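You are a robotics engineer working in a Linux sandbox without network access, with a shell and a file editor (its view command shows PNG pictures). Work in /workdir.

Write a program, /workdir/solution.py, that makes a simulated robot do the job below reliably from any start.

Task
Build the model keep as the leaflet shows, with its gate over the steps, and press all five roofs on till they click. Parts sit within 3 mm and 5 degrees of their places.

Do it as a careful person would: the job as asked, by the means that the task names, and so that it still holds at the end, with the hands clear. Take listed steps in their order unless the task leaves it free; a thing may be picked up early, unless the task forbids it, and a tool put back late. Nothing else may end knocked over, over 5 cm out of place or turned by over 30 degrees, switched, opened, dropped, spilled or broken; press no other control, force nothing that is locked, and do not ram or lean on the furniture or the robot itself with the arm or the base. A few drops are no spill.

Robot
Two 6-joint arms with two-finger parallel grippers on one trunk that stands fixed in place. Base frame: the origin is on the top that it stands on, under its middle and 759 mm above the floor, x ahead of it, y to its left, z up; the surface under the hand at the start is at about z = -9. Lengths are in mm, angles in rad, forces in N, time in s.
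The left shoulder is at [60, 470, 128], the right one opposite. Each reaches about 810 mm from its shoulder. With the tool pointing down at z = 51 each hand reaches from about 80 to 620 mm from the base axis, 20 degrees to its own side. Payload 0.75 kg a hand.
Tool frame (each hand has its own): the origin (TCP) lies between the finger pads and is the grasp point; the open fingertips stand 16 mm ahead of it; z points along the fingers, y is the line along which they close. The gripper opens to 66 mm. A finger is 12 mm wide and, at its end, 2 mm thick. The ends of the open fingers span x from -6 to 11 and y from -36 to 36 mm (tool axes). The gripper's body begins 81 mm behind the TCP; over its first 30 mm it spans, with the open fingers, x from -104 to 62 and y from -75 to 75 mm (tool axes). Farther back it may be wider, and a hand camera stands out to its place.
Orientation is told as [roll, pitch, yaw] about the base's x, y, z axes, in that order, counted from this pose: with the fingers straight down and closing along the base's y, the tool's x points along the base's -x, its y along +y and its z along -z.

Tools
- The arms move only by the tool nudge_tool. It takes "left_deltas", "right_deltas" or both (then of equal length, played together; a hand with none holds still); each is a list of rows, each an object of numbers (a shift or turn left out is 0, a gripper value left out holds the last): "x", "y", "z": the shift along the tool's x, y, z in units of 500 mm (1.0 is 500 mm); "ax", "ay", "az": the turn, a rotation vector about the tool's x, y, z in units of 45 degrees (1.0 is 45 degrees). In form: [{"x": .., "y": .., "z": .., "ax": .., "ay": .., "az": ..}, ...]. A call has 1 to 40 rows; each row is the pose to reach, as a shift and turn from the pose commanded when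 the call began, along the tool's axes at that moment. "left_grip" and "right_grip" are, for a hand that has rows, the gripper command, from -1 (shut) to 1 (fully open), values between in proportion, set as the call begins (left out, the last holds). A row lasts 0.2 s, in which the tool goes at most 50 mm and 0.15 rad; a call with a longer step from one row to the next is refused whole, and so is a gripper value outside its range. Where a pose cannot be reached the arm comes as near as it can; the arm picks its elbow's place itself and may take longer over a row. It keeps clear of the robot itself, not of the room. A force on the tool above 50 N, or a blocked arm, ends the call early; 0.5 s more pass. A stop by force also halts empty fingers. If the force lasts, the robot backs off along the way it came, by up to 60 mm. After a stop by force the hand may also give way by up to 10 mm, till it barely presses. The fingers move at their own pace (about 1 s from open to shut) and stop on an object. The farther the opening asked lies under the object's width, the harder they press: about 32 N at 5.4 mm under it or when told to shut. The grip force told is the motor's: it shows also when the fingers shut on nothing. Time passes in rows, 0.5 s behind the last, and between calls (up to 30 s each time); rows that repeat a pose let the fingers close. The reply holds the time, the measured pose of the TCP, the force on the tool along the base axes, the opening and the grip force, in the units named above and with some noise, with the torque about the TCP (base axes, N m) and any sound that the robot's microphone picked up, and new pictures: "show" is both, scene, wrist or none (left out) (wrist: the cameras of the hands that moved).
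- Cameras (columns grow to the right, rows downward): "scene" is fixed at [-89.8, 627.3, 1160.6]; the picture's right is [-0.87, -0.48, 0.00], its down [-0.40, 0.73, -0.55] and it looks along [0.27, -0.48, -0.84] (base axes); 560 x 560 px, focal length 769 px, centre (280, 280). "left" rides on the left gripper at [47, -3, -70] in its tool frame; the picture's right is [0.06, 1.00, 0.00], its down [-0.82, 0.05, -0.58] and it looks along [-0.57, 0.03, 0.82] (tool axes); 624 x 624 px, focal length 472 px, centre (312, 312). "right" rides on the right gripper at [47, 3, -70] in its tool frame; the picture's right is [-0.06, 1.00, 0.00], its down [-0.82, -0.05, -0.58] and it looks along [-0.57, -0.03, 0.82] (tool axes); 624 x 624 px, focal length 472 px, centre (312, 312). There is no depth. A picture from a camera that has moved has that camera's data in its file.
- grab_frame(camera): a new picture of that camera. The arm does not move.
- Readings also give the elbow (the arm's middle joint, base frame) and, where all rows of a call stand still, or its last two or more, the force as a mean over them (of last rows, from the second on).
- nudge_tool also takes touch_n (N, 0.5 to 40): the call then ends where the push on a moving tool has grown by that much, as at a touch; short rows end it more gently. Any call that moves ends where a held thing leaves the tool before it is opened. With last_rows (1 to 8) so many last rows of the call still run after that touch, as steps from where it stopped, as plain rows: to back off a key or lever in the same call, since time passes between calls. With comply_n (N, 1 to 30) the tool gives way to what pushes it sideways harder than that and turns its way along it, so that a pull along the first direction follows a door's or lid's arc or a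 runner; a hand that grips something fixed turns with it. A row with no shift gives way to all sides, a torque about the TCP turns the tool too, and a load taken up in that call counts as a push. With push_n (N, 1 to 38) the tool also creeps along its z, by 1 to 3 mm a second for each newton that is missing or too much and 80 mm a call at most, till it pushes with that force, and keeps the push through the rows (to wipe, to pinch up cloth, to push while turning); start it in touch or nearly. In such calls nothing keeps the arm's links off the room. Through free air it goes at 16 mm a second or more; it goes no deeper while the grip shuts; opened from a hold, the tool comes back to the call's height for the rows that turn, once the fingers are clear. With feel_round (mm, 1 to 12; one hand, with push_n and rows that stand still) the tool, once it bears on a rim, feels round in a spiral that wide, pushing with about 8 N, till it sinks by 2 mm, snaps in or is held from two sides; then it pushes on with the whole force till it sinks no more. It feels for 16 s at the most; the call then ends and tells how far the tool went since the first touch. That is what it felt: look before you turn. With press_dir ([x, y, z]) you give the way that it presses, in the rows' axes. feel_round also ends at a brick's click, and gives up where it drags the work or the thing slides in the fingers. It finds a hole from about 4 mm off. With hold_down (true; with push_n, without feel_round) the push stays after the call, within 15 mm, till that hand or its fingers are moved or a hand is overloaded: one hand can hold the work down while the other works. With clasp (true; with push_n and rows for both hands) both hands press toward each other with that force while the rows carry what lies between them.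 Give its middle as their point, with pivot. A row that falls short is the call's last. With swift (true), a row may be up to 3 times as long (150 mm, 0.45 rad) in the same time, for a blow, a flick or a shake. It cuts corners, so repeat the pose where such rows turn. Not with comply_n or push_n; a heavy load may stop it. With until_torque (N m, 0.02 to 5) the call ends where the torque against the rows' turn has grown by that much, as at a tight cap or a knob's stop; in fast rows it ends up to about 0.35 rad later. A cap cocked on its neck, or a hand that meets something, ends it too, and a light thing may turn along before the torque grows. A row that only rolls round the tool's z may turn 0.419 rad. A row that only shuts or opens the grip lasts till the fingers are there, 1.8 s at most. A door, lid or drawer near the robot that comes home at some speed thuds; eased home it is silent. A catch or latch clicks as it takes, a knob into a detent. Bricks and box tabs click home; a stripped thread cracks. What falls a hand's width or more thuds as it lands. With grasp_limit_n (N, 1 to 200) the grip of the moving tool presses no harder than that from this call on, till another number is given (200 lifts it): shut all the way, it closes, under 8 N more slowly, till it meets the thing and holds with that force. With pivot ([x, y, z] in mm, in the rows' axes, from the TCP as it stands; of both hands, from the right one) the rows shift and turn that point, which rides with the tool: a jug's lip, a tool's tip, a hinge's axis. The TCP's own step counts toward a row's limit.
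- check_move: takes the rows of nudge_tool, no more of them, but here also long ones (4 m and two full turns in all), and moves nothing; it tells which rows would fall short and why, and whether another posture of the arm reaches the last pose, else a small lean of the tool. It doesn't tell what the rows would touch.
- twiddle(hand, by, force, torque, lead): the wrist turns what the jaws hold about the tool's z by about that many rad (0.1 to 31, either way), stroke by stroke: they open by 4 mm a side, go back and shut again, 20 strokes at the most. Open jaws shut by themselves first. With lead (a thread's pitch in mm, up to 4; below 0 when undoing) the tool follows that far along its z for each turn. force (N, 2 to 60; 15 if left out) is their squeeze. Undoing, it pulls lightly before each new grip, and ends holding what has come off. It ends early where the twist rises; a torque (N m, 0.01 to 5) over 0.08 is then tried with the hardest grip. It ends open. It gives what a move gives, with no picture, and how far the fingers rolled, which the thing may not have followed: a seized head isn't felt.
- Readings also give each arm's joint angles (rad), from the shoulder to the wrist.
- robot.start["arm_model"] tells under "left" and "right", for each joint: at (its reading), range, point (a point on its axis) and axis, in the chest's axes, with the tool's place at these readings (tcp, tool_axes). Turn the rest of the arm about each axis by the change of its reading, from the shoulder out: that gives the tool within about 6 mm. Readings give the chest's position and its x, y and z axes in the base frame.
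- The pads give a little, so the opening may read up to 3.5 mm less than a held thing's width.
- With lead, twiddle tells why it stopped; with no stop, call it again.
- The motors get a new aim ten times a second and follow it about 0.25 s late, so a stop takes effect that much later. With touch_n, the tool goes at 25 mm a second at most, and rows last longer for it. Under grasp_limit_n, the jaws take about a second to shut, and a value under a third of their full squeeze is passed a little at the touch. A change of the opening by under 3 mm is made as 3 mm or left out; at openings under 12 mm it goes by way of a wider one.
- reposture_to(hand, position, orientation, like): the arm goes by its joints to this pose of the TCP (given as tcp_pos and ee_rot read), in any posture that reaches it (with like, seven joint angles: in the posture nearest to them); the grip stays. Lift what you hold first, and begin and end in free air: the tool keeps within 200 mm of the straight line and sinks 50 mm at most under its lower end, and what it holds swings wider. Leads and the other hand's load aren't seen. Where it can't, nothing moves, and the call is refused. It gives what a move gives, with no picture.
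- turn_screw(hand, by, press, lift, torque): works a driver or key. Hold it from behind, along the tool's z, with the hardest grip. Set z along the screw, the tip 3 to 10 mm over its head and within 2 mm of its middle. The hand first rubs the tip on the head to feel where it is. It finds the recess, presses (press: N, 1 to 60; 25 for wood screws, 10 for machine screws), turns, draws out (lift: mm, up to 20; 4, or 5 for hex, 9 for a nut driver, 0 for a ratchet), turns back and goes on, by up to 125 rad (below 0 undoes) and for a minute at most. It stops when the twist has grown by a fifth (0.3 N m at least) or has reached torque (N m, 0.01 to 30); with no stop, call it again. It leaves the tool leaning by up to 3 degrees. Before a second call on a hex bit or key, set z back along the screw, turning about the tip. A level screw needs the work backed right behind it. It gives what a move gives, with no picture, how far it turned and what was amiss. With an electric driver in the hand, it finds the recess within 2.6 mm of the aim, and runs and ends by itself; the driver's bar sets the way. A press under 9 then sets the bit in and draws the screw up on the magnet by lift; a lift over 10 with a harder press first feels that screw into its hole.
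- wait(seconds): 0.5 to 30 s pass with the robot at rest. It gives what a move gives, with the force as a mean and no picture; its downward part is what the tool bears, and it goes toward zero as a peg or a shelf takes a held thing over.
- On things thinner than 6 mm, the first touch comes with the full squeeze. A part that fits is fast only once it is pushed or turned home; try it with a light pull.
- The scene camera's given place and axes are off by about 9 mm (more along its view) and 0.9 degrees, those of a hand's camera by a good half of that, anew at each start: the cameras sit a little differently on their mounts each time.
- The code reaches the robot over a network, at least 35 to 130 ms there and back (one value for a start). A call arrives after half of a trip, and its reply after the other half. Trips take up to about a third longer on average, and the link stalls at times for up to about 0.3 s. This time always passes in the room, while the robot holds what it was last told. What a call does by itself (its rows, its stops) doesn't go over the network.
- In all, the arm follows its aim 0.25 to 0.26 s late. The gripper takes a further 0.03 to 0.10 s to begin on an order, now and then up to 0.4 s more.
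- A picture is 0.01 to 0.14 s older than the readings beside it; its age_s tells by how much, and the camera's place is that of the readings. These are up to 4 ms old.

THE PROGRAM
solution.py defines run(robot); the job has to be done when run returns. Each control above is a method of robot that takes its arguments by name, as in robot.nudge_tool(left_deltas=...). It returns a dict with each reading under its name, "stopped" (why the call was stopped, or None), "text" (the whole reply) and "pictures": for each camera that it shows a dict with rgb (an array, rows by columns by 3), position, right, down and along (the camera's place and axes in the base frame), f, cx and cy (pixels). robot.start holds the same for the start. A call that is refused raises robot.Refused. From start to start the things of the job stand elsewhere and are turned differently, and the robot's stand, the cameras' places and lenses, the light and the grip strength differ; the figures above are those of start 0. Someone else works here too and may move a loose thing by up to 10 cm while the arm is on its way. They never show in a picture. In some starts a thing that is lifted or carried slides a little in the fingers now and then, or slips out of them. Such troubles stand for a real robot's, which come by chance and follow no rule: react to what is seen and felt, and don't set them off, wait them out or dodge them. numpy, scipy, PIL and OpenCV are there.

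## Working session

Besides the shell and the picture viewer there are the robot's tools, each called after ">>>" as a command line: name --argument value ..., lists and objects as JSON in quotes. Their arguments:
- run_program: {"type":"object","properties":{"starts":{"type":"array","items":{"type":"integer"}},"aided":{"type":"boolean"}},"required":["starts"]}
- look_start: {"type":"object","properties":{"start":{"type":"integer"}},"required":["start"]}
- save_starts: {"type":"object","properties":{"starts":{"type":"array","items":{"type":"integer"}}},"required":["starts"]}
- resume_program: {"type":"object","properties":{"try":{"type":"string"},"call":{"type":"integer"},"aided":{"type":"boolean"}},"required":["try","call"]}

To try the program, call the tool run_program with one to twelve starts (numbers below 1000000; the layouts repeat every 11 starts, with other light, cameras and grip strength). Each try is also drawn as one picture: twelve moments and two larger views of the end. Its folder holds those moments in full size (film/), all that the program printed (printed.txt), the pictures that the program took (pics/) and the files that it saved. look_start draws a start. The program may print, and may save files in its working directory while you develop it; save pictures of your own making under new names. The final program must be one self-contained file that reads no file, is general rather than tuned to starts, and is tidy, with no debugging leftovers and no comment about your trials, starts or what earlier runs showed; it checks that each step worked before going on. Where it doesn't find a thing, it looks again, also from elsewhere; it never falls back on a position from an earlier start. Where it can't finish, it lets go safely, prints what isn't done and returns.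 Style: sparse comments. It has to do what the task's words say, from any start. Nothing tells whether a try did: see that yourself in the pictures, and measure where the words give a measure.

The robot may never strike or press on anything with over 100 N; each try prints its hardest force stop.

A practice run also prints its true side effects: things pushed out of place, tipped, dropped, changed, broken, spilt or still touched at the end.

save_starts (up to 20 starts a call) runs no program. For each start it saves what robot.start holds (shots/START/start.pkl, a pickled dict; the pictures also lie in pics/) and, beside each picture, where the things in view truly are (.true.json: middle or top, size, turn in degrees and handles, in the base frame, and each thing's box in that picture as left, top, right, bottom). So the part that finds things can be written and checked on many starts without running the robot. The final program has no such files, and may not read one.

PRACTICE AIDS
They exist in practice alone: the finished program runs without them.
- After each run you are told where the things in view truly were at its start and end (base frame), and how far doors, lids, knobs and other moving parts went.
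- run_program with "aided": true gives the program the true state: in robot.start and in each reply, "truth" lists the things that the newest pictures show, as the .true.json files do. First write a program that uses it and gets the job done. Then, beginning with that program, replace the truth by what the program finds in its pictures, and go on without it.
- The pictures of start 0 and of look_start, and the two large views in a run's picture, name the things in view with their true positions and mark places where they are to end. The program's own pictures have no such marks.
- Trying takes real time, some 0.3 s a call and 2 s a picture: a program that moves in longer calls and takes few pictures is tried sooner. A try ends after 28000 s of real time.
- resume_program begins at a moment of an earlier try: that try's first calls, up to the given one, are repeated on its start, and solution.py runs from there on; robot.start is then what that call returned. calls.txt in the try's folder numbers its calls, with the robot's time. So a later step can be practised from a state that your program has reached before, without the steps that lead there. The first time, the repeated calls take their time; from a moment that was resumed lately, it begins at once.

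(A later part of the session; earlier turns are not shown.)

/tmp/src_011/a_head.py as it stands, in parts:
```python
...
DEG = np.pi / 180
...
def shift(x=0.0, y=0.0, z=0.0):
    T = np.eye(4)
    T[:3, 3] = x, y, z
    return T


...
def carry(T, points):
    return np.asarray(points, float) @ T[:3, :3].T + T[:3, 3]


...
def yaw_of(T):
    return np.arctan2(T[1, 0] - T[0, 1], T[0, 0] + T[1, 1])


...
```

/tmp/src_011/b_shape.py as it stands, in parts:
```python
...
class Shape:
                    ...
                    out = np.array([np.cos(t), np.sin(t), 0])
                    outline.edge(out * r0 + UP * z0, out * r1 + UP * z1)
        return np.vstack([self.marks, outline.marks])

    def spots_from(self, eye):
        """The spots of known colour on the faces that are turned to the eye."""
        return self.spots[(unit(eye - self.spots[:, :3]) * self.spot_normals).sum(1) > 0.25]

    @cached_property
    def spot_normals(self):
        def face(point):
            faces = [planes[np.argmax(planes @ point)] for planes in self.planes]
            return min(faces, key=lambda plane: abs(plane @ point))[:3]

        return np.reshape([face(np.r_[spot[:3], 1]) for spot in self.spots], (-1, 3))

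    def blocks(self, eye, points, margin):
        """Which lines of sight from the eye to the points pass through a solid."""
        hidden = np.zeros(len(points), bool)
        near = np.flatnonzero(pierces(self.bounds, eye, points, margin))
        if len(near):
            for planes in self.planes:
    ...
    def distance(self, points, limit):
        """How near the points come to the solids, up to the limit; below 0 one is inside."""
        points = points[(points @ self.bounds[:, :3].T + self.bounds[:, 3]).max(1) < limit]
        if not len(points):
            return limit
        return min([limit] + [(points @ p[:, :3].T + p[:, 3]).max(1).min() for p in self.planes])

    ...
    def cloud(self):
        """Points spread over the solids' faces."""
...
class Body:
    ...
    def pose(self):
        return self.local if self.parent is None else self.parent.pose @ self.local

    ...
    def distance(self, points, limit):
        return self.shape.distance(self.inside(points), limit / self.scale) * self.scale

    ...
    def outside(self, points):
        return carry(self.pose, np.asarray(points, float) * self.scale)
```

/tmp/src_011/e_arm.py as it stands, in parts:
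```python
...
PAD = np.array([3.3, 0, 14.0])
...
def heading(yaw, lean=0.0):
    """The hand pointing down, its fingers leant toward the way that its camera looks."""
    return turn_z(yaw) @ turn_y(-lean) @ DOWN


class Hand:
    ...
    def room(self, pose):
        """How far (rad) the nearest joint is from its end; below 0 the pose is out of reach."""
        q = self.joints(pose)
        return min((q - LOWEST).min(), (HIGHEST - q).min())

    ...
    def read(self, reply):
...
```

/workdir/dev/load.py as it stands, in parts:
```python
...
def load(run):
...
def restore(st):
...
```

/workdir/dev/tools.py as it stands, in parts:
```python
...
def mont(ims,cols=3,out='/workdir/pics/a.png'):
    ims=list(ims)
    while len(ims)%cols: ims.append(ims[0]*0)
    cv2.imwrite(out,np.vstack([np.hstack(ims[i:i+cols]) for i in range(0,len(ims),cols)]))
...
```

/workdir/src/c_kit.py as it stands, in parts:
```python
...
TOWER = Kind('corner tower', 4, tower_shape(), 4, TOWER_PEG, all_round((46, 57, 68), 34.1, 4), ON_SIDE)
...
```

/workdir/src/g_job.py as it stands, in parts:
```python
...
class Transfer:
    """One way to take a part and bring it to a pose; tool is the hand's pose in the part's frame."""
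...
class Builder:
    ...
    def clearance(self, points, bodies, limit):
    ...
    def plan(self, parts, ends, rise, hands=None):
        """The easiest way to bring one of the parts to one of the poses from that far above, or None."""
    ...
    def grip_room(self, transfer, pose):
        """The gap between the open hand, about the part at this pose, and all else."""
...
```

```bash
cd /workdir && cat src/g_job.py
```

```text
# ---------------------------------------------------------------- the job

SLOP = spread(0.12, 0.1, 0.6, 0.6)  # of a calibrated hand's pose
LEANS = np.arange(-40, 61, 5) * DEG
LIFTS = (0, 20, 45, 75, 110, 150, 200)


@dataclass(eq=False)
class Place:
    """Where a part belongs on its host; entry is how far above that it begins to engage."""
    name: str
    kind: Kind
    host: Body
    local: np.ndarray
    entry: float
    part: Part = None

    def poses(self):
        count = self.kind.turns or 24
        return [self.host.pose @ self.local @ turn_z(2 * np.pi * k / count) for k in range(count)]

    def nearest(self, pose):
        """Of the ways in which a part fits here, the one turned least from this pose."""
        home = self.host.pose @ self.local
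        yaw = yaw_of(inv(home) @ pose)
        return home @ turn_z(yaw - wrap(yaw, 2 * np.pi / self.kind.turns) if self.kind.turns else yaw)


@dataclass(eq=False)
class Transfer:
    """One way to take a part and bring it to a pose; tool is the hand's pose in the part's frame."""
    cost: float
    hand: Hand
    part: Part
    tool: np.ndarray
    width: float
    end: np.ndarray


class Builder:
    def __init__(self, robot):
        self.robot = robot
        self.left, self.right = self.hands = Hand(robot, 'left'), Hand(robot, 'right')
        self.left.other, self.right.other = self.right, self.left
        self.base = Body('base', base_shape(), shift(290, -30, 15), scale=1.04)
        self.loose, self.built, self.fixed, self.lost = [], [], [], []
        self.usual_match = 0.9

    @property
    def scale(self):
        return self.base.scale

    @property
    def floor(self):
        return self.base.at[2] - TRAY_DEPTH * self.scale

    @property
    def things(self):
        return [self.base] + self.built + self.loose

    # ------------------------------------------------------------ moving about

    def clearance(self, points, bodies, limit):
        gap = limit
        low, high = points.min(0) - limit, points.max(0) + limit
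        for body in bodies:
            corners = body.corners
            if (corners.max(0) > low).all() and (corners.min(0) < high).all():
                gap = body.distance(points, gap)
        return gap

    def route(self, hand, goal, opening):
        """Stations by which the hand, with what it holds, gets to the goal over all that is in the way."""
        cloud = hand.cloud(max(hand.opening, opening or 0))
        if hand.held:
            cloud = np.vstack([cloud, hand.wrist.inside(hand.held.outside(hand.held.shape.cloud))])
        bodies, arm = [b for b in self.things + self.fixed if b is not hand.held], hand.other.solids()
        berth = self.clearance(carry(hand.pose, cloud), arm, 25) - 2
        best = (4, None)
        for up, down in sorted(itertools.product(LIFTS, repeat=2), key=sum):
            first, second = shift(z=up) @ hand.pose, shift(z=down) @ goal
            if min(hand.room(first), hand.room(second)) < min(0, hand.room(hand.pose)):
                continue
            across, gap = [first] + hand.way(first, second, 15), 18
            for pose in across[-1:] + across:
                points = carry(pose, cloud)
                gap = min(self.clearance(points, bodies, gap), points[:, 2].min() - self.floor - 12)
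                if gap <= best[0]:
                    break
            else:
                poses = hand.way(second, goal, 25) + across + hand.way(hand.pose, first, 25)
                if all(self.clearance(carry(pose, cloud), arm, 25) > berth for pose in poses):
                    best = gap, [first] * (up > 0) + [second] * (down > 0) + [goal]
            if best[0] > 17:
                break
        return best[1]

    def travel(self, hand, goal, opening=None, make_way=True):
        stations = self.route(hand, goal, opening)
        if not stations and make_way:
            self.travel(hand.other, rest_pose(hand.other), make_way=False)
            stations = self.route(hand, goal, opening)
        if not stations:
            raise Trouble('there is no free way for the hand')
        hand.move(*stations, opening=opening)

    def watch(self, hand, point, poses):
        """Has the hand look at the point, clear of the poses that the other hand will take."""
        bodies = self.things + self.fixed + [b for T in poses for b in hand.other.solids(Body('wrist', None, T))]
        options = itertools.product((235, 265, 300, 340), (80, 60, 100), (25, 35, 15))
        for distance, yaw, lean in options:
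            pose = gaze(point, -hand.sign * yaw * DEG, lean * DEG, distance, 0.1)
            if hand.room(pose) > 0.1 and self.clearance(carry(pose, hand.cloud(FULL_OPENING)), bodies, 40) > 35:
                break
        else:
            pose = rest_pose(hand)
        self.travel(hand, pose, FULL_OPENING)

    # ------------------------------------------------------------ finding things

    def overlaps(self, part, others):
        return self.clearance(part.outside(part.shape.cloud), others, 0) < -2

    def missing(self, kind):
        return kind.count - sum(part.kind is kind for part in self.loose + self.built)

    def locate(self, views, part, tries=8):
        """Fits a part to the views; returns its likeness, or None if too little of it is in sight."""
        fit = Fit(views, [part], {part: part.doubt()}, self.things + part.holders(), tries)
        return fit.likeness(part) if fit.count(part) > 60 else fit.undo()

    def standing(self, views, kind, centre, radius):
        """Guesses at parts of this kind that stand upright."""
        model = Part(kind, shift(*centre[:2], self.floor + kind.foot * self.scale), self.scale)
        size = np.hypot(*kind.shape.corners[:, :2].T).max()
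        yaws = np.arange(-np.pi / kind.turns, np.pi / kind.turns, 3 / size) if kind.turns else [0]
        guesses, sure = [], []
        for _, pose in search(views, model, model.holders(), radius, yaws, 60):
            part = Part(kind, pose, self.scale)
            if len(guesses) < self.missing(kind) + 5 and not self.overlaps(part, self.things + sure):
                guesses.append(part)
                sure += [part] * ((self.locate(views, part) or 0) > 0.65)
        return guesses

    def adopt(self, views, guesses):
        """Adds the right guesses to the loose parts, the clearest first, as they may hide the others."""
        parts = []
        for enough in (0.8, 0.72, 0.66, 0.62):
            rated = [(self.locate(views, part) or 0, part) for part in guesses if self.missing(part.kind)]
            guesses = []
            for likeness, part in sorted(rated, key=lambda pair: -pair[0]):
                if likeness > 0.45 and self.missing(part.kind) and not self.overlaps(part, self.things):
                    (parts if likeness > enough else guesses).append(part)
                    self.loose += [part] * (likeness > enough)
            if parts and guesses:
                free = {**{part: part.doubt() / 3 for part in parts}, **{view.wrist: SLOP for view in views}}
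                Fit(views, parts, free, self.things, tries=1)
        for part in parts:
            if part.kind is DECK and roughness(views, part, 0) < roughness(views, part, QUARTER):
                part.local = part.local @ turn_z(QUARTER)

    def circle(self, centre, distance):
        """Views of a spot from all round."""
        hand, views = self.left if centre[1] > 0 else self.right, []
        outward = np.arctan2(*(centre - hand.shoulder)[1::-1])
        for yaw in np.linspace(125, -125, 6) * DEG * hand.sign:
            self.travel(hand, within_reach(hand, gaze(centre, outward + yaw, 0, distance, 0.22)), FULL_OPENING)
            views.append(hand.look())
        return views

    def scan(self, centre, radius):
        views = self.circle(np.r_[centre[:2], self.floor + 20], 130 + radius)
        self.adopt(views, [part for kind in KINDS if self.missing(kind)
                           for part in self.standing(views, kind, centre, radius)])

    def survey(self):
        for hand in self.hands:
            if any(map(self.missing, KINDS)):
                self.scan(self.base.at + [45, 285 * hand.sign, 0], 200)

    def look_at_keep(self):
        """Takes a picture with each hand, and brings the keep's and the hands' poses into line with them."""
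        views = [hand.look() for hand in self.hands]
        keep, start = [self.base] + self.built, self.base.local
        held = [hand.held for hand in self.hands if hand.held]

        def guesses():
            yield start, spread(0, 0.7, 1.5, 0.1)
            yield start, spread(0, 2, 5, 0.1)
            for _, pose in search(views, self.base, self.built, 110, np.arange(-30, 31, 2) * DEG, 3, held):
                yield pose, spread(0, 1, 2, 0.1)

        best = None
        for self.base.local, doubt in guesses():
            fit = Fit(views, keep, {self.base: doubt, **{view.wrist: SLOP for view in views}}, self.things)
            fit.undo()
            self.base.local = start
            if not best or fit.match(*keep) > best.match(*keep) + 0.01:
                best = fit
            if best.match(*keep) > self.usual_match - 0.04:
                break
        if best.match(*keep) < 0.65:
            raise Trouble('the keep is not to be seen')
        best.redo()
        self.usual_match = max(best.match(*keep), 0.8)
        return views

    def measure_held(self, hand, views):
        part, start, best = hand.held, hand.pinch.pose, (0.55, None)
        yaw = 1 if part.kind.turns else 0.2
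        for sunk in (None, 0, 8, 16, 24, 32, 40):
            hand.pinch.put(shift(z=-(sunk or 0)) @ start, hand.wrist)
            doubt = spread((1, 2.5), yaw, (1.5, 0.7), 1.5) if sunk is None else spread((2, 8), 2 * yaw, (4, 1), 4)
            fit = Fit(views, [part], {hand.pinch: doubt}, self.things, 24 if sunk is None else 60)
            if fit.likeness(part) > best[0]:
                best = fit.likeness(part) + 0.02, fit
            if best[0] > 0.8:
                break
        hand.pinch.put(start, hand.wrist)
        if not best[1]:
            raise Trouble(f'the {part.name} is not to be seen in the hand')
        best[1].redo()

    def aim_at(self, hand, place):
        """The hand's pose at which what it holds would sit in the place."""
        views = self.look_at_keep()
        self.measure_held(hand, views)
        free = {hand.pinch: spread(0.7, 0.7, 0.7, 0.7), **{view.wrist: SLOP for view in views}}
        if place.host is not self.base:
            free[place.host] = spread(0.2, 0.5, 0.4, 0.2)
        Fit(views, [hand.held, self.base] + self.built, free, self.things, tries=2)
        return hand.pose @ inv(hand.wrist.pose) @ place.nearest(hand.held.pose) @ inv(hand.held.pose) @ hand.wrist.pose

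    # ------------------------------------------------------------ planning

    def plan(self, parts, ends, rise, hands=None):
        """The easiest way to bring one of the parts to one of the poses from that far above, or None."""
        known = {}

        def strain(hand, pose, height):
            key = hand, height, pose.round(2).tobytes()
            if key not in known:
                room = min(hand.room(pose), hand.room(shift(z=height) @ pose))
                known[key] = np.inf if room < 0.1 else 3 * max(0, 0.35 - room) + 0.15 * hand.joints(pose)[5] ** 2
            return known[key]

        options = []
        for hand, part, lean in itertools.product(hands or self.hands, parts, LEANS):
            for point, yaw, width in part.kind.pinches:
                off = np.linalg.norm(np.subtract(point, part.kind.pinches[0][0]))
                tool = shift(*np.multiply(point, self.scale)) @ heading(yaw, lean) @ shift(*-PAD)
                cost = strain(hand, part.pose @ tool, 70) + abs(lean) * (1.5 if lean > 0 else 3) + off / 40
                if cost < np.inf and (part.pose @ tool)[2, 2] < -0.45:
                    options += [Transfer(cost + strain(hand, end @ tool, rise), hand, part, tool, width * self.scale, end)
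                                for end in ends]
        best = None
        for option in sorted(options, key=lambda o: o.cost):
            if option.cost >= (best.cost if best else np.inf):
                break
            for pose in (option.part.pose, option.end):
                key = option.part, (pose @ option.tool).round(2).tobytes()
                if key not in known:
                    known[key] = self.grip_room(option, pose)
                option.cost += np.inf if known[key] < 2 else (10 - known[key]) / 12
            if option.cost < (best.cost if best else np.inf):
                best = option
        return best

    def grip_room(self, transfer, pose):
        """The gap between the open hand, about the part at this pose, and all else."""
        part = Part(transfer.part.kind, pose, self.scale)
        points = carry(pose @ transfer.tool, transfer.hand.cloud(min(transfer.width + 12, FULL_OPENING)))
        if part.distance(points, 1) < 1 or points[:, 2].min() < part.corners[:, 2].min() + 1:
            return 0
        bodies = [b for b in self.things + self.fixed if b is not transfer.part]
        return self.clearance(points, bodies, 10)

    # ------------------------------------------------------------ handling

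    def take(self, transfer):
        hand, part, tool = transfer.hand, transfer.part, transfer.tool
        for _ in range(3):
            grasp = part.pose @ tool
            rise = part.corners[:, 2].max() - carry(grasp, PAD)[2] + 10
            self.travel(hand, shift(*unit(grasp[:3, 0] * [1, 1, 0]) * 25 + UP * (rise + 20)) @ grasp, FULL_OPENING)
            fit = Fit([hand.look()], [part], {part: part.doubt()}, self.things)
            if fit.likeness(part) < 0.6:
                self.lose(part)
                raise Trouble(f'the {part.name} is not where it was')
            if np.linalg.norm((part.pose @ tool - grasp)[:3, 3]) < 5:
                break
        grasp = part.pose @ tool
        hand.move(shift(z=rise) @ grasp, stride=12, opening=min(transfer.width + 14, FULL_OPENING))
        hand.settle(grasp, within=1.2)
        held = inv(hand.pose) @ part.pose
        hand.grip(0)
        hand.snapped = False
        if not -4.5 < hand.opening - transfer.width < 2:
            hand.grip(transfer.width + 14)
            hand.move(shift(z=rise + 20) @ grasp)
            raise Trouble(f'the fingers missed the {part.name}')
        miss = untwist(shift(*-PAD) @ held @ tool @ shift(*PAD))
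        hand.pinch.local = shift(*PAD) @ twist(miss * [0, 1, 0, 1, 0, 1])  # the pads square and centre it
        hand.held, part.parent, part.local = part, hand.pinch, shift(*-PAD) @ inv(tool)
        hand.move(shift(z=32) @ grasp, stride=6)

    def lower(self, hand, goal, entry):
        """Lets the held part down into its place; returns how far above it the part has come to rest."""
        hand.settle(shift(z=entry + 3) @ goal, within=0.8)
        height = entry + 3
        while height > -3:
            before = (hand.pose - goal)[2, 3]
            height = max(min(height, before) - (10 if before > entry - 10 else 16), -4)
            hand.move(shift(z=height) @ goal, stride=3 if before > entry - 10 else 5)
            now = (hand.pose - goal)[2, 3]
            if now > max(height + 4.5, 1.5):
                for dx, dy in ((1.5, 0), (-1.5, 0), (0, 1.5), (0, -1.5)):
                    hand.move(shift(z=height) @ shift(*(turn_z(yaw_of(self.base.pose)) @ [dx, dy, 0, 0])[:3]) @ goal)
                    now = (hand.pose - goal)[2, 3]
                    if now < max(height + 4, 1.5):
                        break
                else:
                    break
        return now

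    def press(self, hand, goal):
        q, rest = hand.joints(goal), hand.pose
        for force in range(6, 56, 6):
            if hand.snapped or (rest - hand.pose)[2, 3] > 3 or hand.reply[f'{hand.side}_wrist_force'][2] > 38:
                break
            hand.send([q - hand.sag(q) + hand.jacobian(q)[5] * -force / np.array([150, 230, 230, 110, 110, 50]) / 1e3] * 2)
        hand.move(shift(z=-1) @ hand.pose)
        return hand.snapped

    def release(self, hand):
        part = hand.held
        part.put(part.pose)
        hand.held = None
        hand.grip(min(hand.opening + 12, FULL_OPENING))
        rise = part.corners[:, 2].max() - carry(hand.pose, PAD)[2] + 22
        hand.move(shift(z=rise) @ hand.pose, stride=10)

    def put(self, transfer, place):
        hand, part = transfer.hand, transfer.part
        self.travel(hand, shift(z=place.entry + 22) @ transfer.end @ transfer.tool)
        for _ in range(4):
            goal = self.aim_at(hand, place)
            left = self.lower(hand, goal, place.entry)
            if left < 1.5 or part.kind in (ROOF, BIG_ROOF) and left < place.entry - 1.5:
                break
            hand.move(shift(z=place.entry + 10) @ goal, stride=6)
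        else:
            raise Trouble(f'the {part.name} does not go in')
        if part.kind in (ROOF, BIG_ROOF) and place.entry:
            self.press(hand, goal)
        self.release(hand)
        home = place.nearest(part.pose)
        part.put(home, place.host)
        views = self.look_at_keep()
        home = part.pose
        fit = Fit(views, [part], {part: spread(1.5, 2 if part.kind.turns else 0, 1.2, 2)}, self.things)
        off = untwist(inv(home) @ part.pose)
        if fit.likeness(part) < 0.55:
            self.lose(part)
            raise Trouble(f'the {part.name} is gone')
        if place.entry and (np.linalg.norm(off[3:]) > 2 or np.linalg.norm(off[:3]) > 4 * DEG):
            raise Trouble(f'the {part.name} does not sit right')
        if place.entry:
            part.put(home @ twist(off * [0, 0, 0.7, 0.5, 0.5, 0]), place.host)
            self.loose.remove(part)
            self.built.append(part)
            place.part = part

    def carry_out(self, transfer, place):
        end = transfer.end @ transfer.tool
        start = transfer.part.pose @ transfer.tool
        point = np.r_[(transfer.end[:2, 3] + self.base.at[:2]) / 2, transfer.end[2, 3] + place.entry + 15]
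        self.watch(transfer.hand.other, point, [start, shift(z=70) @ start, end, shift(z=place.entry + 45) @ end])
        self.take(transfer)
        self.put(transfer, place)

    def fill(self, place):
        kind = place.kind
        if not any(part.kind is kind for part in self.loose):
            self.survey()
        parts = [part for part in self.loose if part.kind is kind]
        transfer = self.plan(parts, place.poses(), max(place.entry + 20, 50))
        if transfer and transfer.cost < 2:
            return self.carry_out(transfer, place)
        best = (transfer.cost, transfer, place) if transfer else (np.inf,)
        height = (WALL_HEIGHT + COLLAR_HEIGHT) * any(part.kind is DECK for part in self.built)
        for yaw in (0, QUARTER, QUARTER / 2, -QUARTER / 2):
            bench = Place('bench', kind, self.base, shift(z=(height + kind.foot) * self.scale) @ turn_z(yaw), 0)
            stand_in = Part(kind, bench.poses()[0], self.scale)
            if self.overlaps(stand_in, self.built):
                continue
            first = self.plan(parts, bench.poses(), max(115 - height, 50))
            second = first and self.plan([stand_in], place.poses(), max(place.entry + 20, 50))
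            if second and first.cost + second.cost + 1 < best[0]:
                best = first.cost + second.cost + 1, first, bench
        if best[0] == np.inf:
            raise Trouble(f'no {kind.name} can be brought there')
        self.carry_out(*best[1:])

    def lose(self, part):
        part.put(part.pose)
        self.loose.remove(part)
        self.lost.append(part)

    def recover(self):
        for hand in self.hands:
            if hand.held and hand.opening < 1.5:
                self.lose(hand.held)
                hand.held = None
            if hand.astray:
                hand.move(shift(z=40) @ hand.pose, stride=10)
                hand.reset(hand.pose)
        while self.lost:
            self.scan(self.lost.pop().at, 125)
        self.survey()

    def places(self):
        """The leaflet's steps; a later place may lie on the part that fills an earlier one."""
        def place(name, kind, host, at, entry, yaw=0.0):
            return Place(name, kind, host, shift(*np.multiply(at, self.scale)) @ turn_z(yaw), entry * self.scale)

        corners = {'back right': (1, -1), 'front right': (-1, -1), 'back left': (1, 1), 'front left': (-1, 1)}
        sides = {'right': (0, -1), 'back': (1, 0), 'left': (0, 1), 'front': (-1, 0)}
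        towers = {name: place(f'{name} tower', TOWER, self.base, (x * SOCKET_AT, y * SOCKET_AT, 0), TOWER_PEG)
                  for name, (x, y) in corners.items()}
        yield from towers.values()
        for name, (x, y) in sides.items():
            yield place(f'{name} wall', GATE if x < 0 else WALL, self.base, (x * SOCKET_AT, y * SOCKET_AT, 0),
                        TOWER_HEIGHT, y * QUARTER)
        deck = place('deck', DECK, self.base, (0, 0, WALL_HEIGHT), TOWER_HEIGHT - WALL_HEIGHT)
        yield deck
        z = WALL_HEIGHT + DECK_HEIGHT
        for name, (x, y) in sides.items():
            yield place(f'{name} battlement', BATTLEMENT, self.base, (x * SOCKET_AT, y * SOCKET_AT, z),
                        TOWER_HEIGHT - z, y * QUARTER)
        beacon = place('beacon tower', BEACON, deck.part, (0, 0, COLLAR_HEIGHT), BEACON_PEG)
        yield beacon
        for name, tower in reversed(towers.items()):
            yield place(f'{name} roof', ROOF, tower.part, (0, 0, TOWER_HEIGHT), STUD_HEIGHT)
        big_roof = place('big roof', BIG_ROOF, beacon.part, (0, 0, BEACON_HEIGHT), STUD_HEIGHT)
        yield big_roof
        yield place('flag', FLAG, big_roof.part, (0, 0, FERRULE_HEIGHT - FLAG_DEPTH), FLAG_DEPTH,
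                    yaw_of(inv(big_roof.part.pose) @ self.base.pose))

    def build(self):
        for hand in self.hands:
            hand.reset(rest_pose(hand))
        calibrate(self.hands, self.base)
        pole = Shape()
        pole.round(50, 0, 50, 900)
        self.fixed.append(Body('pole', pole))
        self.survey()
        for place in self.places():
            troubles = 0
            while not place.part:
                try:
                    self.fill(place)
                except Trouble as trouble:
                    print(place.name, trouble)
                    troubles += 1
                    self.recover()
                    if troubles > 3 or any(hand.held for hand in self.hands):
                        raise


def run(robot):
    builder = Builder(robot)
    builder.build()
    for hand in builder.hands:
        builder.travel(hand, rest_pose(hand), FULL_OPENING)
```

```bash
cd /workdir && cat dev/hook.py dev/load.py dev/tools.py dev/drop.py; cat dev/lg.sh; for s in 4 14 17 20; do echo == $s; grep -n -E "missing|TROUBLE|drop" runs/012_start$s/dev.txt | head -20; done; cat runs/012_start14/printed.txt | head
```

```text
# ==== dev hooks
import pickle, time, traceback, sys
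np.set_printoptions(suppress=True, linewidth=200, precision=1)
_LOG = open('dev.txt', 'w'); _N = [0]; _T0 = time.time(); _B = []; _TAG = ['']
def log(*a): print(f'[{_N[0]}]', *a, file=_LOG, flush=True)
def _d(T): return untwist(T) / [DEG, DEG, DEG, 1, 1, 1]
class _Robot:
    def __init__(s, r): s.r = r; s.start = r.start; s.Refused = r.Refused
    def __getattr__(s, n):
        f = getattr(s.r, n)
        def g(**k):
            _N[0] += 1; o = f(**k); s.last = o
            if o.get('stopped'): log('  STOP time', o['time'], {h.side: (h.pose[:3, 3], o[h.side + '_tcp_pos'], h.held and h.held.name) for h in _B[0].hands if h.side + '_deltas' in k})
            for l in o.get('text', '').split('\n'):
                if not l.startswith(('time', 'left_', 'right_', 'chest', 'left joints', 'right joints', 'taken')) and l: log('  TEXT', l[:250])
            return o
        return g
def _state(b):
    bodies = b.things
    return dict(scale=b.scale, casts={h.side: list(h.casts) for h in b.hands}, arms={h.side: (h.errors, h.mount, h.given_mount, h.aim, h.pose, h.opening, h.pinch.local) for h in b.hands},
                things=[(t.name, t.pose, 'built' if t in b.built else next((h.side for h in b.hands if h.held is t), 'loose'), bodies.index(t.parent) if t.parent in bodies else -1) for t in bodies])
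_look = Hand.look
def _dlook(s):
    v = _look(s); v.n = _N[0]
    pickle.dump(dict(n=v.n, side=s.side, q=s.q, wrist=s.wrist.local, mount=s.mount, opening=s.opening, truth=s.robot.last.get('truth'), tag=_TAG[0] + ' ' + sys._getframe(2).f_code.co_name, state=_state(_B[0])), open('views.pkl', 'ab'))
    return v
Hand.look = _dlook
_send = Hand.send
def _dsend(s, aims, opening=None, **k):
    q0 = s.q; who = [sys._getframe(i).f_code.co_name for i in (1, 2, 3)]
    try: _send(s, aims, opening, **k)
    finally:
        r = s.reply
        pickle.dump(dict(n=_N[0], side=s.side, q0=q0, aims=np.array(aims[-4:]), aim=s.inverse(s.aim), q=s.q, F=r[s.side + '_wrist_force'], M=r[s.side + '_ft_torque'], w=s.opening, who=who, held=s.held and s.held.name), open('moves.pkl', 'ab'))
        if getattr(s, 'goal', None) is not None: log('    ', who[0] if who[0] != 'move' else who[1], 'aim', (s.true_pose(aims[-1] + s.sag(aims[-1])) - s.goal)[:3, 3] @ _B[0].base.pose[:3, :3] if aims else '', 'at', (s.pose - s.goal)[:3, 3] @ _B[0].base.pose[:3, :3], 'F', np.array(r[s.side + '_wrist_force']), 'w', s.opening)
Hand.send = _dsend
_reset = Hand.reset
def _dreset(s, pose):
    _reset(s, pose); log('  reset', s.side, _d(inv(pose) @ s.pose))
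Hand.reset = _dreset
_init = Builder.__init__
def _dinit(s, robot):
    _B.append(s); _init(s, _Robot(robot))
Builder.__init__ = _dinit
_fit = Fit.__init__
def _dfit(s, views, bodies, free, *a, **k):
    _fit(s, views, bodies, free, *a, **k); who = sys._getframe(1).f_code.co_name
    if who not in ('locate', 'adopt', 'measure_mount', 'sight_base'):
        log('  fit', who, bodies[0].name, s.count(*bodies), 'match %.2f' % s.match(*bodies), 'like %.2f' % s.likeness(bodies[0]), *[f'{n.name} {_d(inv(o) @ n.local)}' for n, o in s.origin.items()])
Fit.__init__ = _dfit
def _wrap(name, before=None, after=None):
    f = getattr(Builder, name, None)
    if f is None: return
    def g(s, *a, **k):
        if before: before(s, *a)
        try: o = f(s, *a, **k)
        except Trouble as t:
            if not hasattr(t, 'told'): t.told = 1; log('TROUBLE', name, t)
            raise
        finally:
            if name in ('lower', 'press'): a[0].goal = None
        if after: after(s, o, *a)
        return o
    setattr(Builder, name, g)
def _co(s, t, p):
    _TAG[0] = p.name; T = t.end @ t.tool
    log('==', p.name, t.hand.side, t.part.name, t.part.at, 'cost %.2f' % t.cost, 'lean %.0f' % (np.arcsin(-t.tool[2, 0]) / DEG), 'pinch', carry(t.tool, PAD), 'q', t.hand.joints(T), 'room %.2f' % t.hand.room(T), 't %.0f cpu %.0f' % (time.time() - _T0, time.process_time()))
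    pickle.dump((_N[0], p.name, _state(s)), open('states.pkl', 'ab'))
_wrap('carry_out', _co)
_wrap('take', None, lambda s, o, t: log('  took w', t.hand.opening, 'of %.1f' % t.width, _d(shift(*-PAD) @ t.hand.pinch.local), t.hand.reply[t.hand.side + '_grip_force']))
for _n in ('lower', 'press'): _wrap(_n, lambda s, h, goal, *a: setattr(h, 'goal', goal), lambda s, o, *a, _n=_n: log('  ' + _n, '->', o))
for _n in ('fill', 'put', 'travel'): _wrap(_n)
_wrap('adopt', None, lambda s, o, *a: log('missing', {k.name: s.missing(k) for k in KINDS if s.missing(k)}, 'found', [(p.name, p.at.round().tolist(), round(yaw_of(p.pose) / DEG)) for p in s.loose[::-1]]))
_wrap('candidates', None, lambda s, o, v, m, r: log('  cand', m.name, [(round(float(l), 2), p.at.round().tolist()) for l, p in o]))
_wrap('measure_held', lambda s, h, v: setattr(h, 'was', h.held.pose), lambda s, o, h, v: log('  SLID', h.held.name, _d(inv(h.was) @ h.held.pose)) if np.abs(_d(inv(h.was) @ h.held.pose)).max() > 3 else 0)
_cal = calibrate
def calibrate(hands, base):
    m = _cal(hands, base); log('cal', len(m), m, base.at, '%.1f %.4f' % (yaw_of(base.pose) / DEG, base.scale)); return m
_run = run
def run(robot):
    try: _run(robot)
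    except Exception:
        log(traceback.format_exc()); print(traceback.format_exc()[-100:])
    log('END built', len(_B[0].built), 't %.0f cpu %.0f' % (time.time() - _T0, time.process_time())); print('built', len(_B[0].built))
exec(open('/workdir/dev/tools.py').read())
import json
def load(run):
    f=open(run+'/views.pkl','rb'); R=[]
    while True:
        try: R.append(pickle.load(f))
        except EOFError: break
    P=sorted([p for p in glob.glob(run+'/pics/*.png') if not os.path.basename(p).startswith('000')],key=lambda p:int(os.path.basename(p).split('_')[0]))
    if len(P)!=len(R): print('pics',len(P),'views',len(R))
    for r,p in zip(R,P): r['file']=p
    return R
FS={k:finger_shape(k) for k in (1,-1)}
def mkview(r):
    j=json.load(open(r['file'][:-4]+'.json'))
    rgb=cv2.imread(r['file'])[...,::-1]
    w=Body('wrist',None,r['wrist'].copy())
    v=View(dict(rgb=rgb,f=j['f'],cx=312,cy=312),w,r['mount'].copy(),[Body('finger',s,shift(y=k*r['opening']/2),w) for k,s in FS.items()])
    v.n=r['n']; v.tag=r['tag']; v.side=r['side']
    return v
def plain(vs,cols=3,box=None,zoom=1):
    ims=[]
    for v in vs:
        im=draw(v,[],box,zoom); cv2.putText(im,f'{v.n} {v.tag}',(3,14),0,0.5,(0,255,255),1); ims.append(im)
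    mont(ims,cols)
def seq(p):
    f=open(p,'rb'); R=[]
    while True:
        try: R.append(pickle.load(f))
        except EOFError: return R
class FakeRobot:
    start=pickle.load(open('/workdir/shots/0/start.pkl','rb'))
    class Refused(Exception): pass
def restore(st):
    b=Builder(FakeRobot()); S=b.base.scale=st['scale']; K={k.name:k for k in KINDS}
    for h in b.hands:
        h.errors,h.mount,h.given_mount,h.aim,h.pose,h.opening,h.pinch.local=st['arms'][h.side]
        h.q=h.joints(h.pose); h.wrist.local=h.pose; h.casts=st.get('casts',{}).get(h.side,[0.04])
    bodies=[b.base]+[Part(K[n],T,S) for n,T,_,_ in st['things'][1:]]; b.base.local=st['things'][0][1]
    for p,(n,T,w,par) in list(zip(bodies,st['things']))[1:]:
        if par>=0: p.put(T,bodies[par])
        (b.built if w=='built' else b.loose).append(p)
        if w in('left','right'): h=getattr(b,w); h.held=p; p.put(T,h.pinch)
    return b
def mkview(r,b=None):
    j=json.load(open(r['file'][:-4]+'.json')); pic=dict(rgb=cv2.imread(r['file'])[...,::-1],f=j['f'],cx=312,cy=312)
    if b is None and 'state' in r: b=restore(r['state'])
    if b is not None: h=getattr(b,r['side']); v=View(pic,h.wrist,h.mount,h.solids()[:2]+h.other.solids(),np.median(h.casts or [0])); v.b=b
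    else:
        w=Body('wrist',None,r['wrist'].copy()); v=View(pic,w,r['mount'].copy(),[Body('finger',s,shift(y=k*r['opening']/2),w) for k,s in FS.items()])
    v.n=r['n']; v.tag=r['tag']; v.side=r['side']
    return v
import sys, glob, pickle, os
os.environ.setdefault('OMP_NUM_THREADS','1'); os.environ.setdefault('OPENBLAS_NUM_THREADS','1')
for _f in sorted(glob.glob('/workdir/src/*.py')): exec(compile(open(_f).read(),_f,'exec'))
from scipy.spatial import cKDTree
import scipy.sparse as sp
np.set_printoptions(suppress=True,linewidth=200,precision=2)
def draw(view,traces,box=None,zoom=1,flip=True):
    x0,y0,x1,y1=box or (0,0,624,624)
    M=np.array([[zoom,0,-x0*zoom+(zoom-1)/2],[0,zoom,-y0*zoom+(zoom-1)/2]],float)
    im=cv2.warpAffine(np.ascontiguousarray(view.rgb[...,::-1]),M,(int(round((x1-x0)*zoom)),int(round((y1-y0)*zoom))),flags=cv2.INTER_CUBIC)
    for t in traces:
        if t.view is not view or not len(t.points): continue
        if not hasattr(t,'offset'): t.probe(4)
        for p,s in zip(t.pixels,t.support()):
            q=(M@[p[0],p[1],1])*16
            cv2.circle(im,(int(q[0]),int(q[1])),18,(0,255,0) if s>.5 else (255,0,255),-1,cv2.LINE_AA,4)
    return np.ascontiguousarray(im[::-1,::-1]) if flip else im
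def crop(view,traces,size=600,pad=15,show=True):
    P=np.vstack([t.pixels for t in traces if t.view is view]); c=(P.min(0)+P.max(0))/2; h=(P.max(0)-P.min(0)).max()/2+pad
    return draw(view,traces if show else [],(c[0]-h,c[1]-h,c[0]+h,c[1]+h),size/(2*h))
def mont(ims,cols=3,out='/workdir/pics/a.png'):
    ims=list(ims)
    while len(ims)%cols: ims.append(ims[0]*0)
    cv2.imwrite(out,np.vstack([np.hstack(ims[i:i+cols]) for i in range(0,len(ims),cols)]))
def fit_params(make,par,psig,pairs,free,others,reaches=(8,6,4,3,3,3),quiet=False):
    """make(par)->{name:shape}; pairs: (view, body)"""
    par=dict(par); p0=dict(par); keys=[k for k in par if psig.get(k,psig.get('*',0))>0]
    sig=np.array([psig.get(k,psig.get('*')) for k in keys]); nodes=list(free); total=np.zeros(len(keys)+6*len(nodes))
    for reach in reaches:
        S=make(par); SP=[make({**par,k:par[k]+1e-4}) for k in keys]
        for b in {b for v,b in pairs}|set(others):
            if b.name in S: b.shape=S[b.name]
        JJ=[];TT=[]
        for v,b in pairs:
            t=Trace(v,b,others)
            if not len(t.points): continue
            t.probe(reach); J=np.zeros((len(t.points),len(total)),'f4')
            if b.name in S:
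                eye=b.inside(v.camera.at); m0=b.shape.marks_from(eye); idx=cKDTree(m0[:,:6]).query(t.marks[:,:6])[1]
                for k in range(len(keys)):
                    m1=SP[k][b.name].marks_from(eye)
                    if len(m1)==len(m0): J[:,k]=(((m1-m0)[idx,:3]@b.pose[:3,:3].T)*b.scale*t.pull).sum(1)/1e-4*sig[k]
            for n in set(b.chain()+v.camera.chain())&set(nodes):
                k=len(keys)+6*nodes.index(n); J[:,k:k+6]=t.jacobian({n:free[n]})
            JJ.append(sp.csr_matrix(J));TT.append(t)
        J=sp.vstack(JJ).tocsr().astype(float); off=np.vstack([t.offset for t in TT]); st=np.vstack([t.strength for t in TT]); x=total*0; i=np.arange(len(off))
        for w in np.geomspace(max(reach/2,1.2),1.0,8):
            miss=off-(J@x)[:,None]; vote=st/(1+(miss/w)**2)**2; k=vote.argmax(1); wt=vote[i,k]/max(w,1.4)**2
            H=(J.T@sp.diags(wt)@J).toarray()+np.eye(len(x)); x=x+np.linalg.solve(H,J.T@(wt*miss[i,k])-total-x)
        total+=x
        for k,n in enumerate(keys): par[n]+=x[k]*sig[k]
        for k,n in enumerate(nodes): n.local=n.local@twist(x[len(keys)+6*k:][:6]*free[n])
    sd=np.sqrt(np.diag(np.linalg.inv(H)))[:len(keys)]*sig
    if not quiet: print(' '.join(f'{k}={par[k]:.2f}({e:.2f})' for k,e in zip(keys,sd)),'| n',len(off),'match %.2f'%np.mean(np.concatenate([t.support() for t in TT])),'mad %.2f'%np.median(abs(miss[i,vote.argmax(1)])))
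    return par,TT

def _run(robot):
    b = Builder(robot); rng = np.random.default_rng(int(robot.start['left_tcp_pos'][0] * 10))
    for h in b.hands: h.reset(rest_pose(h))
    calibrate(b.hands, b.base); b.survey()
    for kind in (BATTLEMENT, WALL, TOWER, BATTLEMENT, GATE, TOWER, ROOF, FLAG, BEACON, ROOF, BIG_ROOF, DECK):
        try:
            P = [p for p in b.loose if p.kind is kind]; p = P[rng.integers(len(P))]; _TAG[0] = 'pick'
            t = b.plan([p], [p.pose], 70); b.take(t); h = t.hand
            h.move(shift(z=rng.uniform(50, 90)) @ h.pose)
            d = (b.base.at - p.at) * [1, 1, 0]; f = rng.uniform(0.0, 0.6)
            tilt = turn_x(rng.uniform(-.6, .6)) @ turn_y(rng.uniform(-.4, .4)) if kind in (ROOF, BIG_ROOF, BATTLEMENT) else np.eye(4)
            h.move(within_reach(h, shift(*d * f) @ h.pose @ tilt)); c = p.at.copy()
            h.held = None; b.loose.remove(p)
            h.move(within_reach(h, shift(*d * .15) @ h.pose), opening=66, stride=15)
            _TAG[0] = f'drop {kind.name} {c[0]:.0f} {c[1]:.0f}'; log(_TAG[0])
            b.circle(np.r_[c[:2], b.floor + 20], 255)
        except Exception as e:
            log('EXC', repr(e))
            for h in b.hands:
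                if h.held: b.loose.remove(h.held); h.held = None
                if h.astray: h.move(within_reach(h, shift(z=40) @ h.pose)); h.reset(h.pose)
# usage: lg.sh run from to
awk -v a=$2 -v b=$3 '/^\[/{n=substr($1,2,length($1)-2)+0; if(n>=a&&n<=b)print}' /workdir/runs/$1/dev.txt | grep -v Traceback | sed 's/ wrist \[.*//; s/  */ /g; s/\[ /[/g; s/ \]/]/g; s/ t [0-9]* cpu.*//' | cut -c1-${4:-150}
== 4
4:[52] missing {'plank deck': 1, 'beacon tower': 1, 'big roof': 1, 'small roof': 4, 'flag': 1} found [('corner tower', [440.0, 162.0, 16.0], 3), ('battlement', [272.0, 190.0, 2.0], 3), ('battlement', [272.0, 190.0, 2.0], 3), ('corner tower', [437.0, 229.0, 16.0], 3), ('corner tower', [434.0, 297.0, 16.0], 3), ('corner tower', [431.0, 364.0, 16.0], 3), ('battlement', [217.0, 319.0, 2.0], 3), ('battlement', [266.0, 321.0, 2.0], 3), ('gate wall', [317.0, 323.0, 2.0], 3), ('window wall', [323.0, 192.0, 2.0], 3), ('window wall', [368.0, 325.0, 2.0], 3), ('window wall', [374.0, 195.0, 2.0], 3)]
5:[64] missing {} found [('beacon tower', [460.0, -394.0, 15.0], 3), ('small roof', [250.0, -351.0, 3.0], 0), ('plank deck', [408.0, -260.0, 3.0], 3), ('small roof', [247.0, -281.0, 3.0], 0), ('small roof', [253.0, -421.0, 3.0], 0), ('small roof', [244.0, -212.0, 3.0], 0), ('big roof', [378.0, -398.0, 3.0], 0), ('flag', [315.0, -400.0, 4.0], 3), ('corner tower', [440.0, 162.0, 16.0], 3), ('battlement', [272.0, 190.0, 2.0], 3), ('battlement', [272.0, 190.0, 2.0], 3), ('corner tower', [437.0, 229.0, 16.0], 3), ('corner tower', [434.0, 297.0, 16.0], 3), ('corner tower', [431.0, 364.0, 16.0], 3), ('battlement', [217.0, 319.0, 2.0], 3), ('battlement', [266.0, 321.0, 2.0], 3), ('gate wall', [317.0, 323.0, 2.0], 3), ('window wall', [323.0, 192.0, 2.0], 3), ('window wall', [368.0, 325.0, 2.0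], 3), ('window wall', [374.0, 195.0, 2.0], 3)]
8:[73] drop battlement 280 179
12:[96] drop corner tower 357 115
14:[110] TROUBLE take the battlement is not where it was
19:[119] drop gate wall 315 322
22:[140] drop corner tower 361 159
25:[161] drop small roof 252 -203
29:[182] drop flag 298 -276
32:[204] drop beacon tower 376 -237
35:[225] drop small roof 246 -156
38:[246] drop big roof 312 -185
42:[267] drop plank deck 407 -256
== 14
4:[52] missing {'plank deck': 1, 'beacon tower': 1, 'big roof': 1, 'small roof': 4, 'flag': 1} found [('battlement', [262.0, 218.0, -2.0], 9), ('corner tower', [418.0, 210.0, 11.0], 9), ('corner tower', [389.0, 393.0, 11.0], 9), ('battlement', [243.0, 337.0, -2.0], 9), ('corner tower', [399.0, 332.0, 11.0], 9), ('corner tower', [408.0, 271.0, 11.0], 9), ('battlement', [217.0, 212.0, -2.0], 9), ('gate wall', [289.0, 344.0, -2.0], 9), ('battlement', [198.0, 330.0, -2.0], 9), ('window wall', [308.0, 226.0, -2.0], 9), ('window wall', [355.0, 233.0, -2.0], 9), ('window wall', [336.0, 352.0, -2.0], 9)]
5:[64] missing {} found [('beacon tower', [461.0, -337.0, 9.0], 13), ('plank deck', [392.0, -225.0, -1.0], 13), ('small roof', [237.0, -208.0, -1.0], 0), ('small roof', [265.0, -332.0, -1.0], 0), ('big roof', [387.0, -354.0, -2.0], 0), ('small roof', [251.0, -270.0, -1.0], 0), ('small roof', [278.0, -394.0, -1.0], 0), ('flag', [330.0, -366.0, -1.0], 12), ('battlement', [262.0, 218.0, -2.0], 9), ('corner tower', [418.0, 210.0, 11.0], 9), ('corner tower', [389.0, 393.0, 11.0], 9), ('battlement', [243.0, 337.0, -2.0], 9), ('corner tower', [399.0, 332.0, 11.0], 9), ('corner tower', [408.0, 271.0, 11.0], 9), ('battlement', [217.0, 212.0, -2.0], 9), ('gate wall', [289.0, 344.0, -2.0], 9), ('battlement', [198.0, 330.0, -2.0], 9), ('window wall', [308.0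, 226.0, -2.0], 9), ('window wall', [355.0, 233.0, -2.0], 9), ('window wall', [336.0, 352.0, -2.0], 9)]
== 17
4:[52] missing {'plank deck': 1, 'beacon tower': 1, 'big roof': 1, 'small roof': 4, 'flag': 1} found [('corner tower', [411.0, 158.0, 12.0], 4), ('battlement', [238.0, 307.0, -2.0], 4), ('battlement', [247.0, 181.0, -2.0], 4), ('gate wall', [287.0, 311.0, -2.0], 4), ('battlement', [200.0, 177.0, -2.0], 4), ('battlement', [190.0, 304.0, -2.0], 4), ('corner tower', [397.0, 354.0, 12.0], 4), ('corner tower', [406.0, 224.0, 12.0], 4), ('window wall', [297.0, 184.0, -2.0], 4), ('corner tower', [402.0, 289.0, 12.0], 4), ('window wall', [346.0, 188.0, -2.0], 4), ('window wall', [337.0, 315.0, -2.0], 4)]
5:[64] missing {} found [('beacon tower', [446.0, -351.0, 9.0], 4), ('small roof', [231.0, -180.0, -2.0], 0), ('plank deck', [392.0, -222.0, -3.0], 4), ('big roof', [367.0, -357.0, -3.0], 0), ('small roof', [241.0, -315.0, -2.0], 0), ('small roof', [236.0, -248.0, -2.0], 0), ('small roof', [246.0, -383.0, -2.0], 0), ('flag', [306.0, -361.0, -2.0], 4), ('corner tower', [411.0, 158.0, 12.0], 4), ('battlement', [238.0, 307.0, -2.0], 4), ('battlement', [247.0, 181.0, -2.0], 4), ('gate wall', [287.0, 311.0, -2.0], 4), ('battlement', [200.0, 177.0, -2.0], 4), ('battlement', [190.0, 304.0, -2.0], 4), ('corner tower', [397.0, 354.0, 12.0], 4), ('corner tower', [406.0, 224.0, 12.0], 4), ('window wall', [297.0, 184.0, -2.0], 4), ('corner tower', [402.0, 289.0, 12.0], 4), ('window wall', [346.0, 188.0, -2.0], 4), ('window wall', [337.0, 315.0, -2.0], 4)]
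8:[74] drop battlement 205 252
12:[96] drop corner tower 356 95
15:[118] drop battlement 236 123
18:[139] drop gate wall 290 259
21:[161] drop corner tower 382 285
24:[183] drop small roof 254 -134
28:[204] drop flag 308 -264
31:[225] drop beacon tower 413 -270
35:[246] drop small roof 271 -138
38:[267] drop big roof 344 -251
40:[289] TROUBLE take the fingers missed the plank deck
== 20
4:[52] missing {'plank deck': 1, 'beacon tower': 1, 'big roof': 1, 'small roof': 4, 'flag': 1} found [('corner tower', [418.0, 190.0, 4.0], 5), ('battlement', [252.0, 330.0, -11.0], 5), ('battlement', [252.0, 330.0, -11.0], 5), ('corner tower', [402.0, 375.0, 3.0], 4), ('corner tower', [413.0, 252.0, 3.0], 5), ('gate wall', [299.0, 334.0, -10.0], 5), ('window wall', [356.0, 218.0, -10.0], 5), ('battlement', [216.0, 206.0, -10.0], 4), ('corner tower', [408.0, 314.0, 3.0], 5), ('window wall', [309.0, 214.0, -10.0], 5), ('battlement', [207.0, 327.0, -11.0], 5), ('window wall', [346.0, 338.0, -10.0], 5)]
5:[64] missing {} found [('plank deck', [424.0, -253.0, -9.0], 5), ('small roof', [272.0, -215.0, -8.0], 0), ('big roof', [402.0, -381.0, -9.0], 0), ('beacon tower', [477.0, -374.0, 1.0], 5), ('small roof', [288.0, -406.0, -8.0], 0), ('small roof', [283.0, -343.0, -8.0], 0), ('small roof', [277.0, -279.0, -8.0], 0), ('flag', [344.0, -385.0, -9.0], 5), ('corner tower', [418.0, 190.0, 4.0], 5), ('battlement', [252.0, 330.0, -11.0], 5), ('battlement', [252.0, 330.0, -11.0], 5), ('corner tower', [402.0, 375.0, 3.0], 4), ('corner tower', [413.0, 252.0, 3.0], 5), ('gate wall', [299.0, 334.0, -10.0], 5), ('window wall', [356.0, 218.0, -10.0], 5), ('battlement', [216.0, 206.0, -10.0], 4), ('corner tower', [408.0, 314.0, 3.0], 5), ('window wall', [309.0, 214.0, -10.0], 5), ('battlement', [207.0, 327.0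, -11.0], 5), ('window wall', [346.0, 338.0, -10.0], 5)]
9:[74] drop battlement 241 151
13:[95] drop corner tower 376 182
16:[116] drop battlement 278 240
19:[137] drop gate wall 310 233
22:[158] drop corner tower 363 156
25:[182] drop small roof 300 -322
29:[205] drop flag 342 -334
33:[227] drop beacon tower 395 -161
37:[250] drop small roof 272 -197
40:[271] drop big roof 404 -357
43:[292] drop plank deck 388 -147
built 0
```

```bash
cd /workdir && cut -c1-200 runs/012_start14/dev.txt | head -20; cat > /tmp/t1.py <<'E'
exec(open('/workdir/dev/load.py').read())
R=load('runs/012_start14'); r=R[-1]; b=restore(r['state'])
print(b.base.at, yaw_of(b.base.pose)/DEG,b.scale, len(b.loose))
for h in b.hands: print(h.errors)
p=[p for p in b.loose if p.kind is TOWER][0]
t=b.plan([p],[p.pose],70); print(t)
tool = shift(*np.multiply(TOWER.pinches[0][0], b.scale)) @ heading(0, 0) @ shift(*-PAD)
t=Transfer(0,b.left,p,tool,34.1*b.scale,p.pose)
print(b.grip_room(t,p.pose), b.left.room(p.pose@tool))
pts=carry(p.pose@tool,b.left.cloud(t.width+12)); print(p.distance(pts,1), p.distance(pts,1)<1)
E
OMP_NUM_THREADS=1 python3 /tmp/t1.py
```

```text
[1]   reset left [-0.1  0.3 -0.2 -2.1 -2.6 -0.5]
[2]   reset right [-0.  -0.  -0.1 -2.6  2.1 -0.5]
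[40] cal 18 [1.5 3.7 2.2 7.5 6.  1.2 2.9 2.2 2.6 2.7 2.2 3.2 3.6 3.6 3.3 4.5 4.  2.7] [306.7  -5.8  13.8] 29.4 0.9903
[52] missing {'plank deck': 1, 'beacon tower': 1, 'big roof': 1, 'small roof': 4, 'flag': 1} found [('battlement', [262.0, 218.0, -2.0], 9), ('corner tower', [418.0, 210.0, 11.0], 9), ('corner tower',
[64] missing {} found [('beacon tower', [461.0, -337.0, 9.0], 13), ('plank deck', [392.0, -225.0, -1.0], 13), ('small roof', [237.0, -208.0, -1.0], 0), ('small roof', [265.0, -332.0, -1.0], 0), ('big 
[64] EXC AttributeError("'NoneType' object has no attribute 'hand'")
[64] EXC AttributeError("'NoneType' object has no attribute 'hand'")
[64] EXC AttributeError("'NoneType' object has no attribute 'hand'")
[64] EXC AttributeError("'NoneType' object has no attribute 'hand'")
[64] EXC AttributeError("'NoneType' object has no attribute 'hand'")
[64] EXC AttributeError("'NoneType' object has no attribute 'hand'")
[64] EXC AttributeError("'NoneType' object has no attribute 'hand'")
[64] EXC AttributeError("'NoneType' object has no attribute 'hand'")
[64] EXC AttributeError("'NoneType' object has no attribute 'hand'")
[64] EXC AttributeError("'NoneType' object has no attribute 'hand'")
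[64] EXC AttributeError("'NoneType' object has no attribute 'hand'")
[64] EXC AttributeError("'NoneType' object has no attribute 'hand'")
[64] END built 0 t 177 cpu 43
[306.68  -5.84  13.76] 29.394460929895075 0.9903291551196116 12
[-0.01  0.01  0.    0.02 -0.    0.01 -0.    0.  ]
[ 0.01 -0.    0.01 -0.03  0.   -0.01 -0.    0.  ]
None
0 0.8718416459828169
0.9999999999999999 True
```

```bash
cd /workdir && python3 - <<'E'
import re
s=open('src/g_job.py').read()
s=s.replace("if part.distance(points, 1) < 1 or","if part.distance(points, 2) < 1 or")
s=s.replace("return self.clearance(part.outside(part.shape.cloud), others, 0) < -2","return self.clearance(part.outside(np.vstack([part.shape.cloud, part.shape.cores])), others, 0) < -2")
open('src/g_job.py','w').write(s)
s=open('src/b_shape.py').read()
s=s.replace('''    @cached_property
    def bounds(self):''','''    @cached_property
    def cores(self):
        return np.array([hull.mean(0) for hull in self.hulls])

    @cached_property
    def bounds(self):''')
open('src/b_shape.py','w').write(s)
E
cat > /tmp/t2.py <<'E'
exec(open('/workdir/dev/load.py').read())
ims=[]
for run in ('012_start4','012_start17','012_start20'):
    R=load('runs/'+run)
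    D=[r for r in R if r['tag'].startswith('drop')]
    for k in range(0,len(D),6):
        r=D[k+2]; im=cv2.resize(cv2.imread(r['file'])[::-1,::-1],(312,312),interpolation=cv2.INTER_AREA); cv2.putText(im,run[9:]+' '+str(r['n'])+' '+r['tag'][5:-5],(3,300),0,0.45,(0,255,255),1); ims.append(im)
    print(D[0]['truth'][:3])
mont(ims,6)
E
OMP_NUM_THREADS=1 python3 /tmp/t2.py
```

```text
[{'name': 'keep base', 'centre': [262.0, -30.0, 9.0], 'size': [194.0, 212.0, 22.0], 'yaw': -80.0, 'tilt': 0, 'foot_top_z': [-2.0, 20.0]}, {'name': 'corner tower', 'centre': [436.0, 362.0, 59.0], 'size': [37.0, 37.0, 112.0], 'yaw': -88.0, 'tilt': 0, 'foot_top_z': [3.0, 115.0]}, {'name': 'corner tower', 'centre': [438.0, 295.0, 59.0], 'size': [37.0, 37.0, 112.0], 'yaw': -88.0, 'tilt': 0, 'foot_top_z': [3.0, 115.0]}]
[{'name': 'keep base', 'centre': [317.0, -16.0, 1.0], 'size': [189.0, 207.0, 22.0], 'yaw': -83.0, 'tilt': 0, 'foot_top_z': [-10.0, 12.0]}, {'name': 'corner tower', 'centre': [406.0, 349.0, 50.0], 'size': [36.0, 36.0, 110.0], 'yaw': -87.0, 'tilt': 0, 'foot_top_z': [-5.0, 105.0]}, {'name': 'corner tower', 'centre': [410.0, 284.0, 50.0], 'size': [36.0, 36.0, 110.0], 'yaw': -87.0, 'tilt': 0, 'foot_top_z': [-5.0, 105.0]}]
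[{'name': 'keep base', 'centre': [326.0, -7.0, 2.0], 'size': [177.0, 194.0, 21.0], 'yaw': -81.0, 'tilt': 0, 'foot_top_z': [-8.0, 13.0]}, {'name': 'corner tower', 'centre': [396.0, 374.0, 48.0], 'size': [34.0, 34.0, 103.0], 'yaw': -86.0, 'tilt': 0, 'foot_top_z': [-3.0, 99.0]}, {'name': 'corner tower', 'centre': [401.0, 313.0, 48.0], 'size': [34.0, 34.0, 103.0], 'yaw': -86.0, 'tilt': 0, 'foot_top_z': [-3.0, 99.0]}]
```

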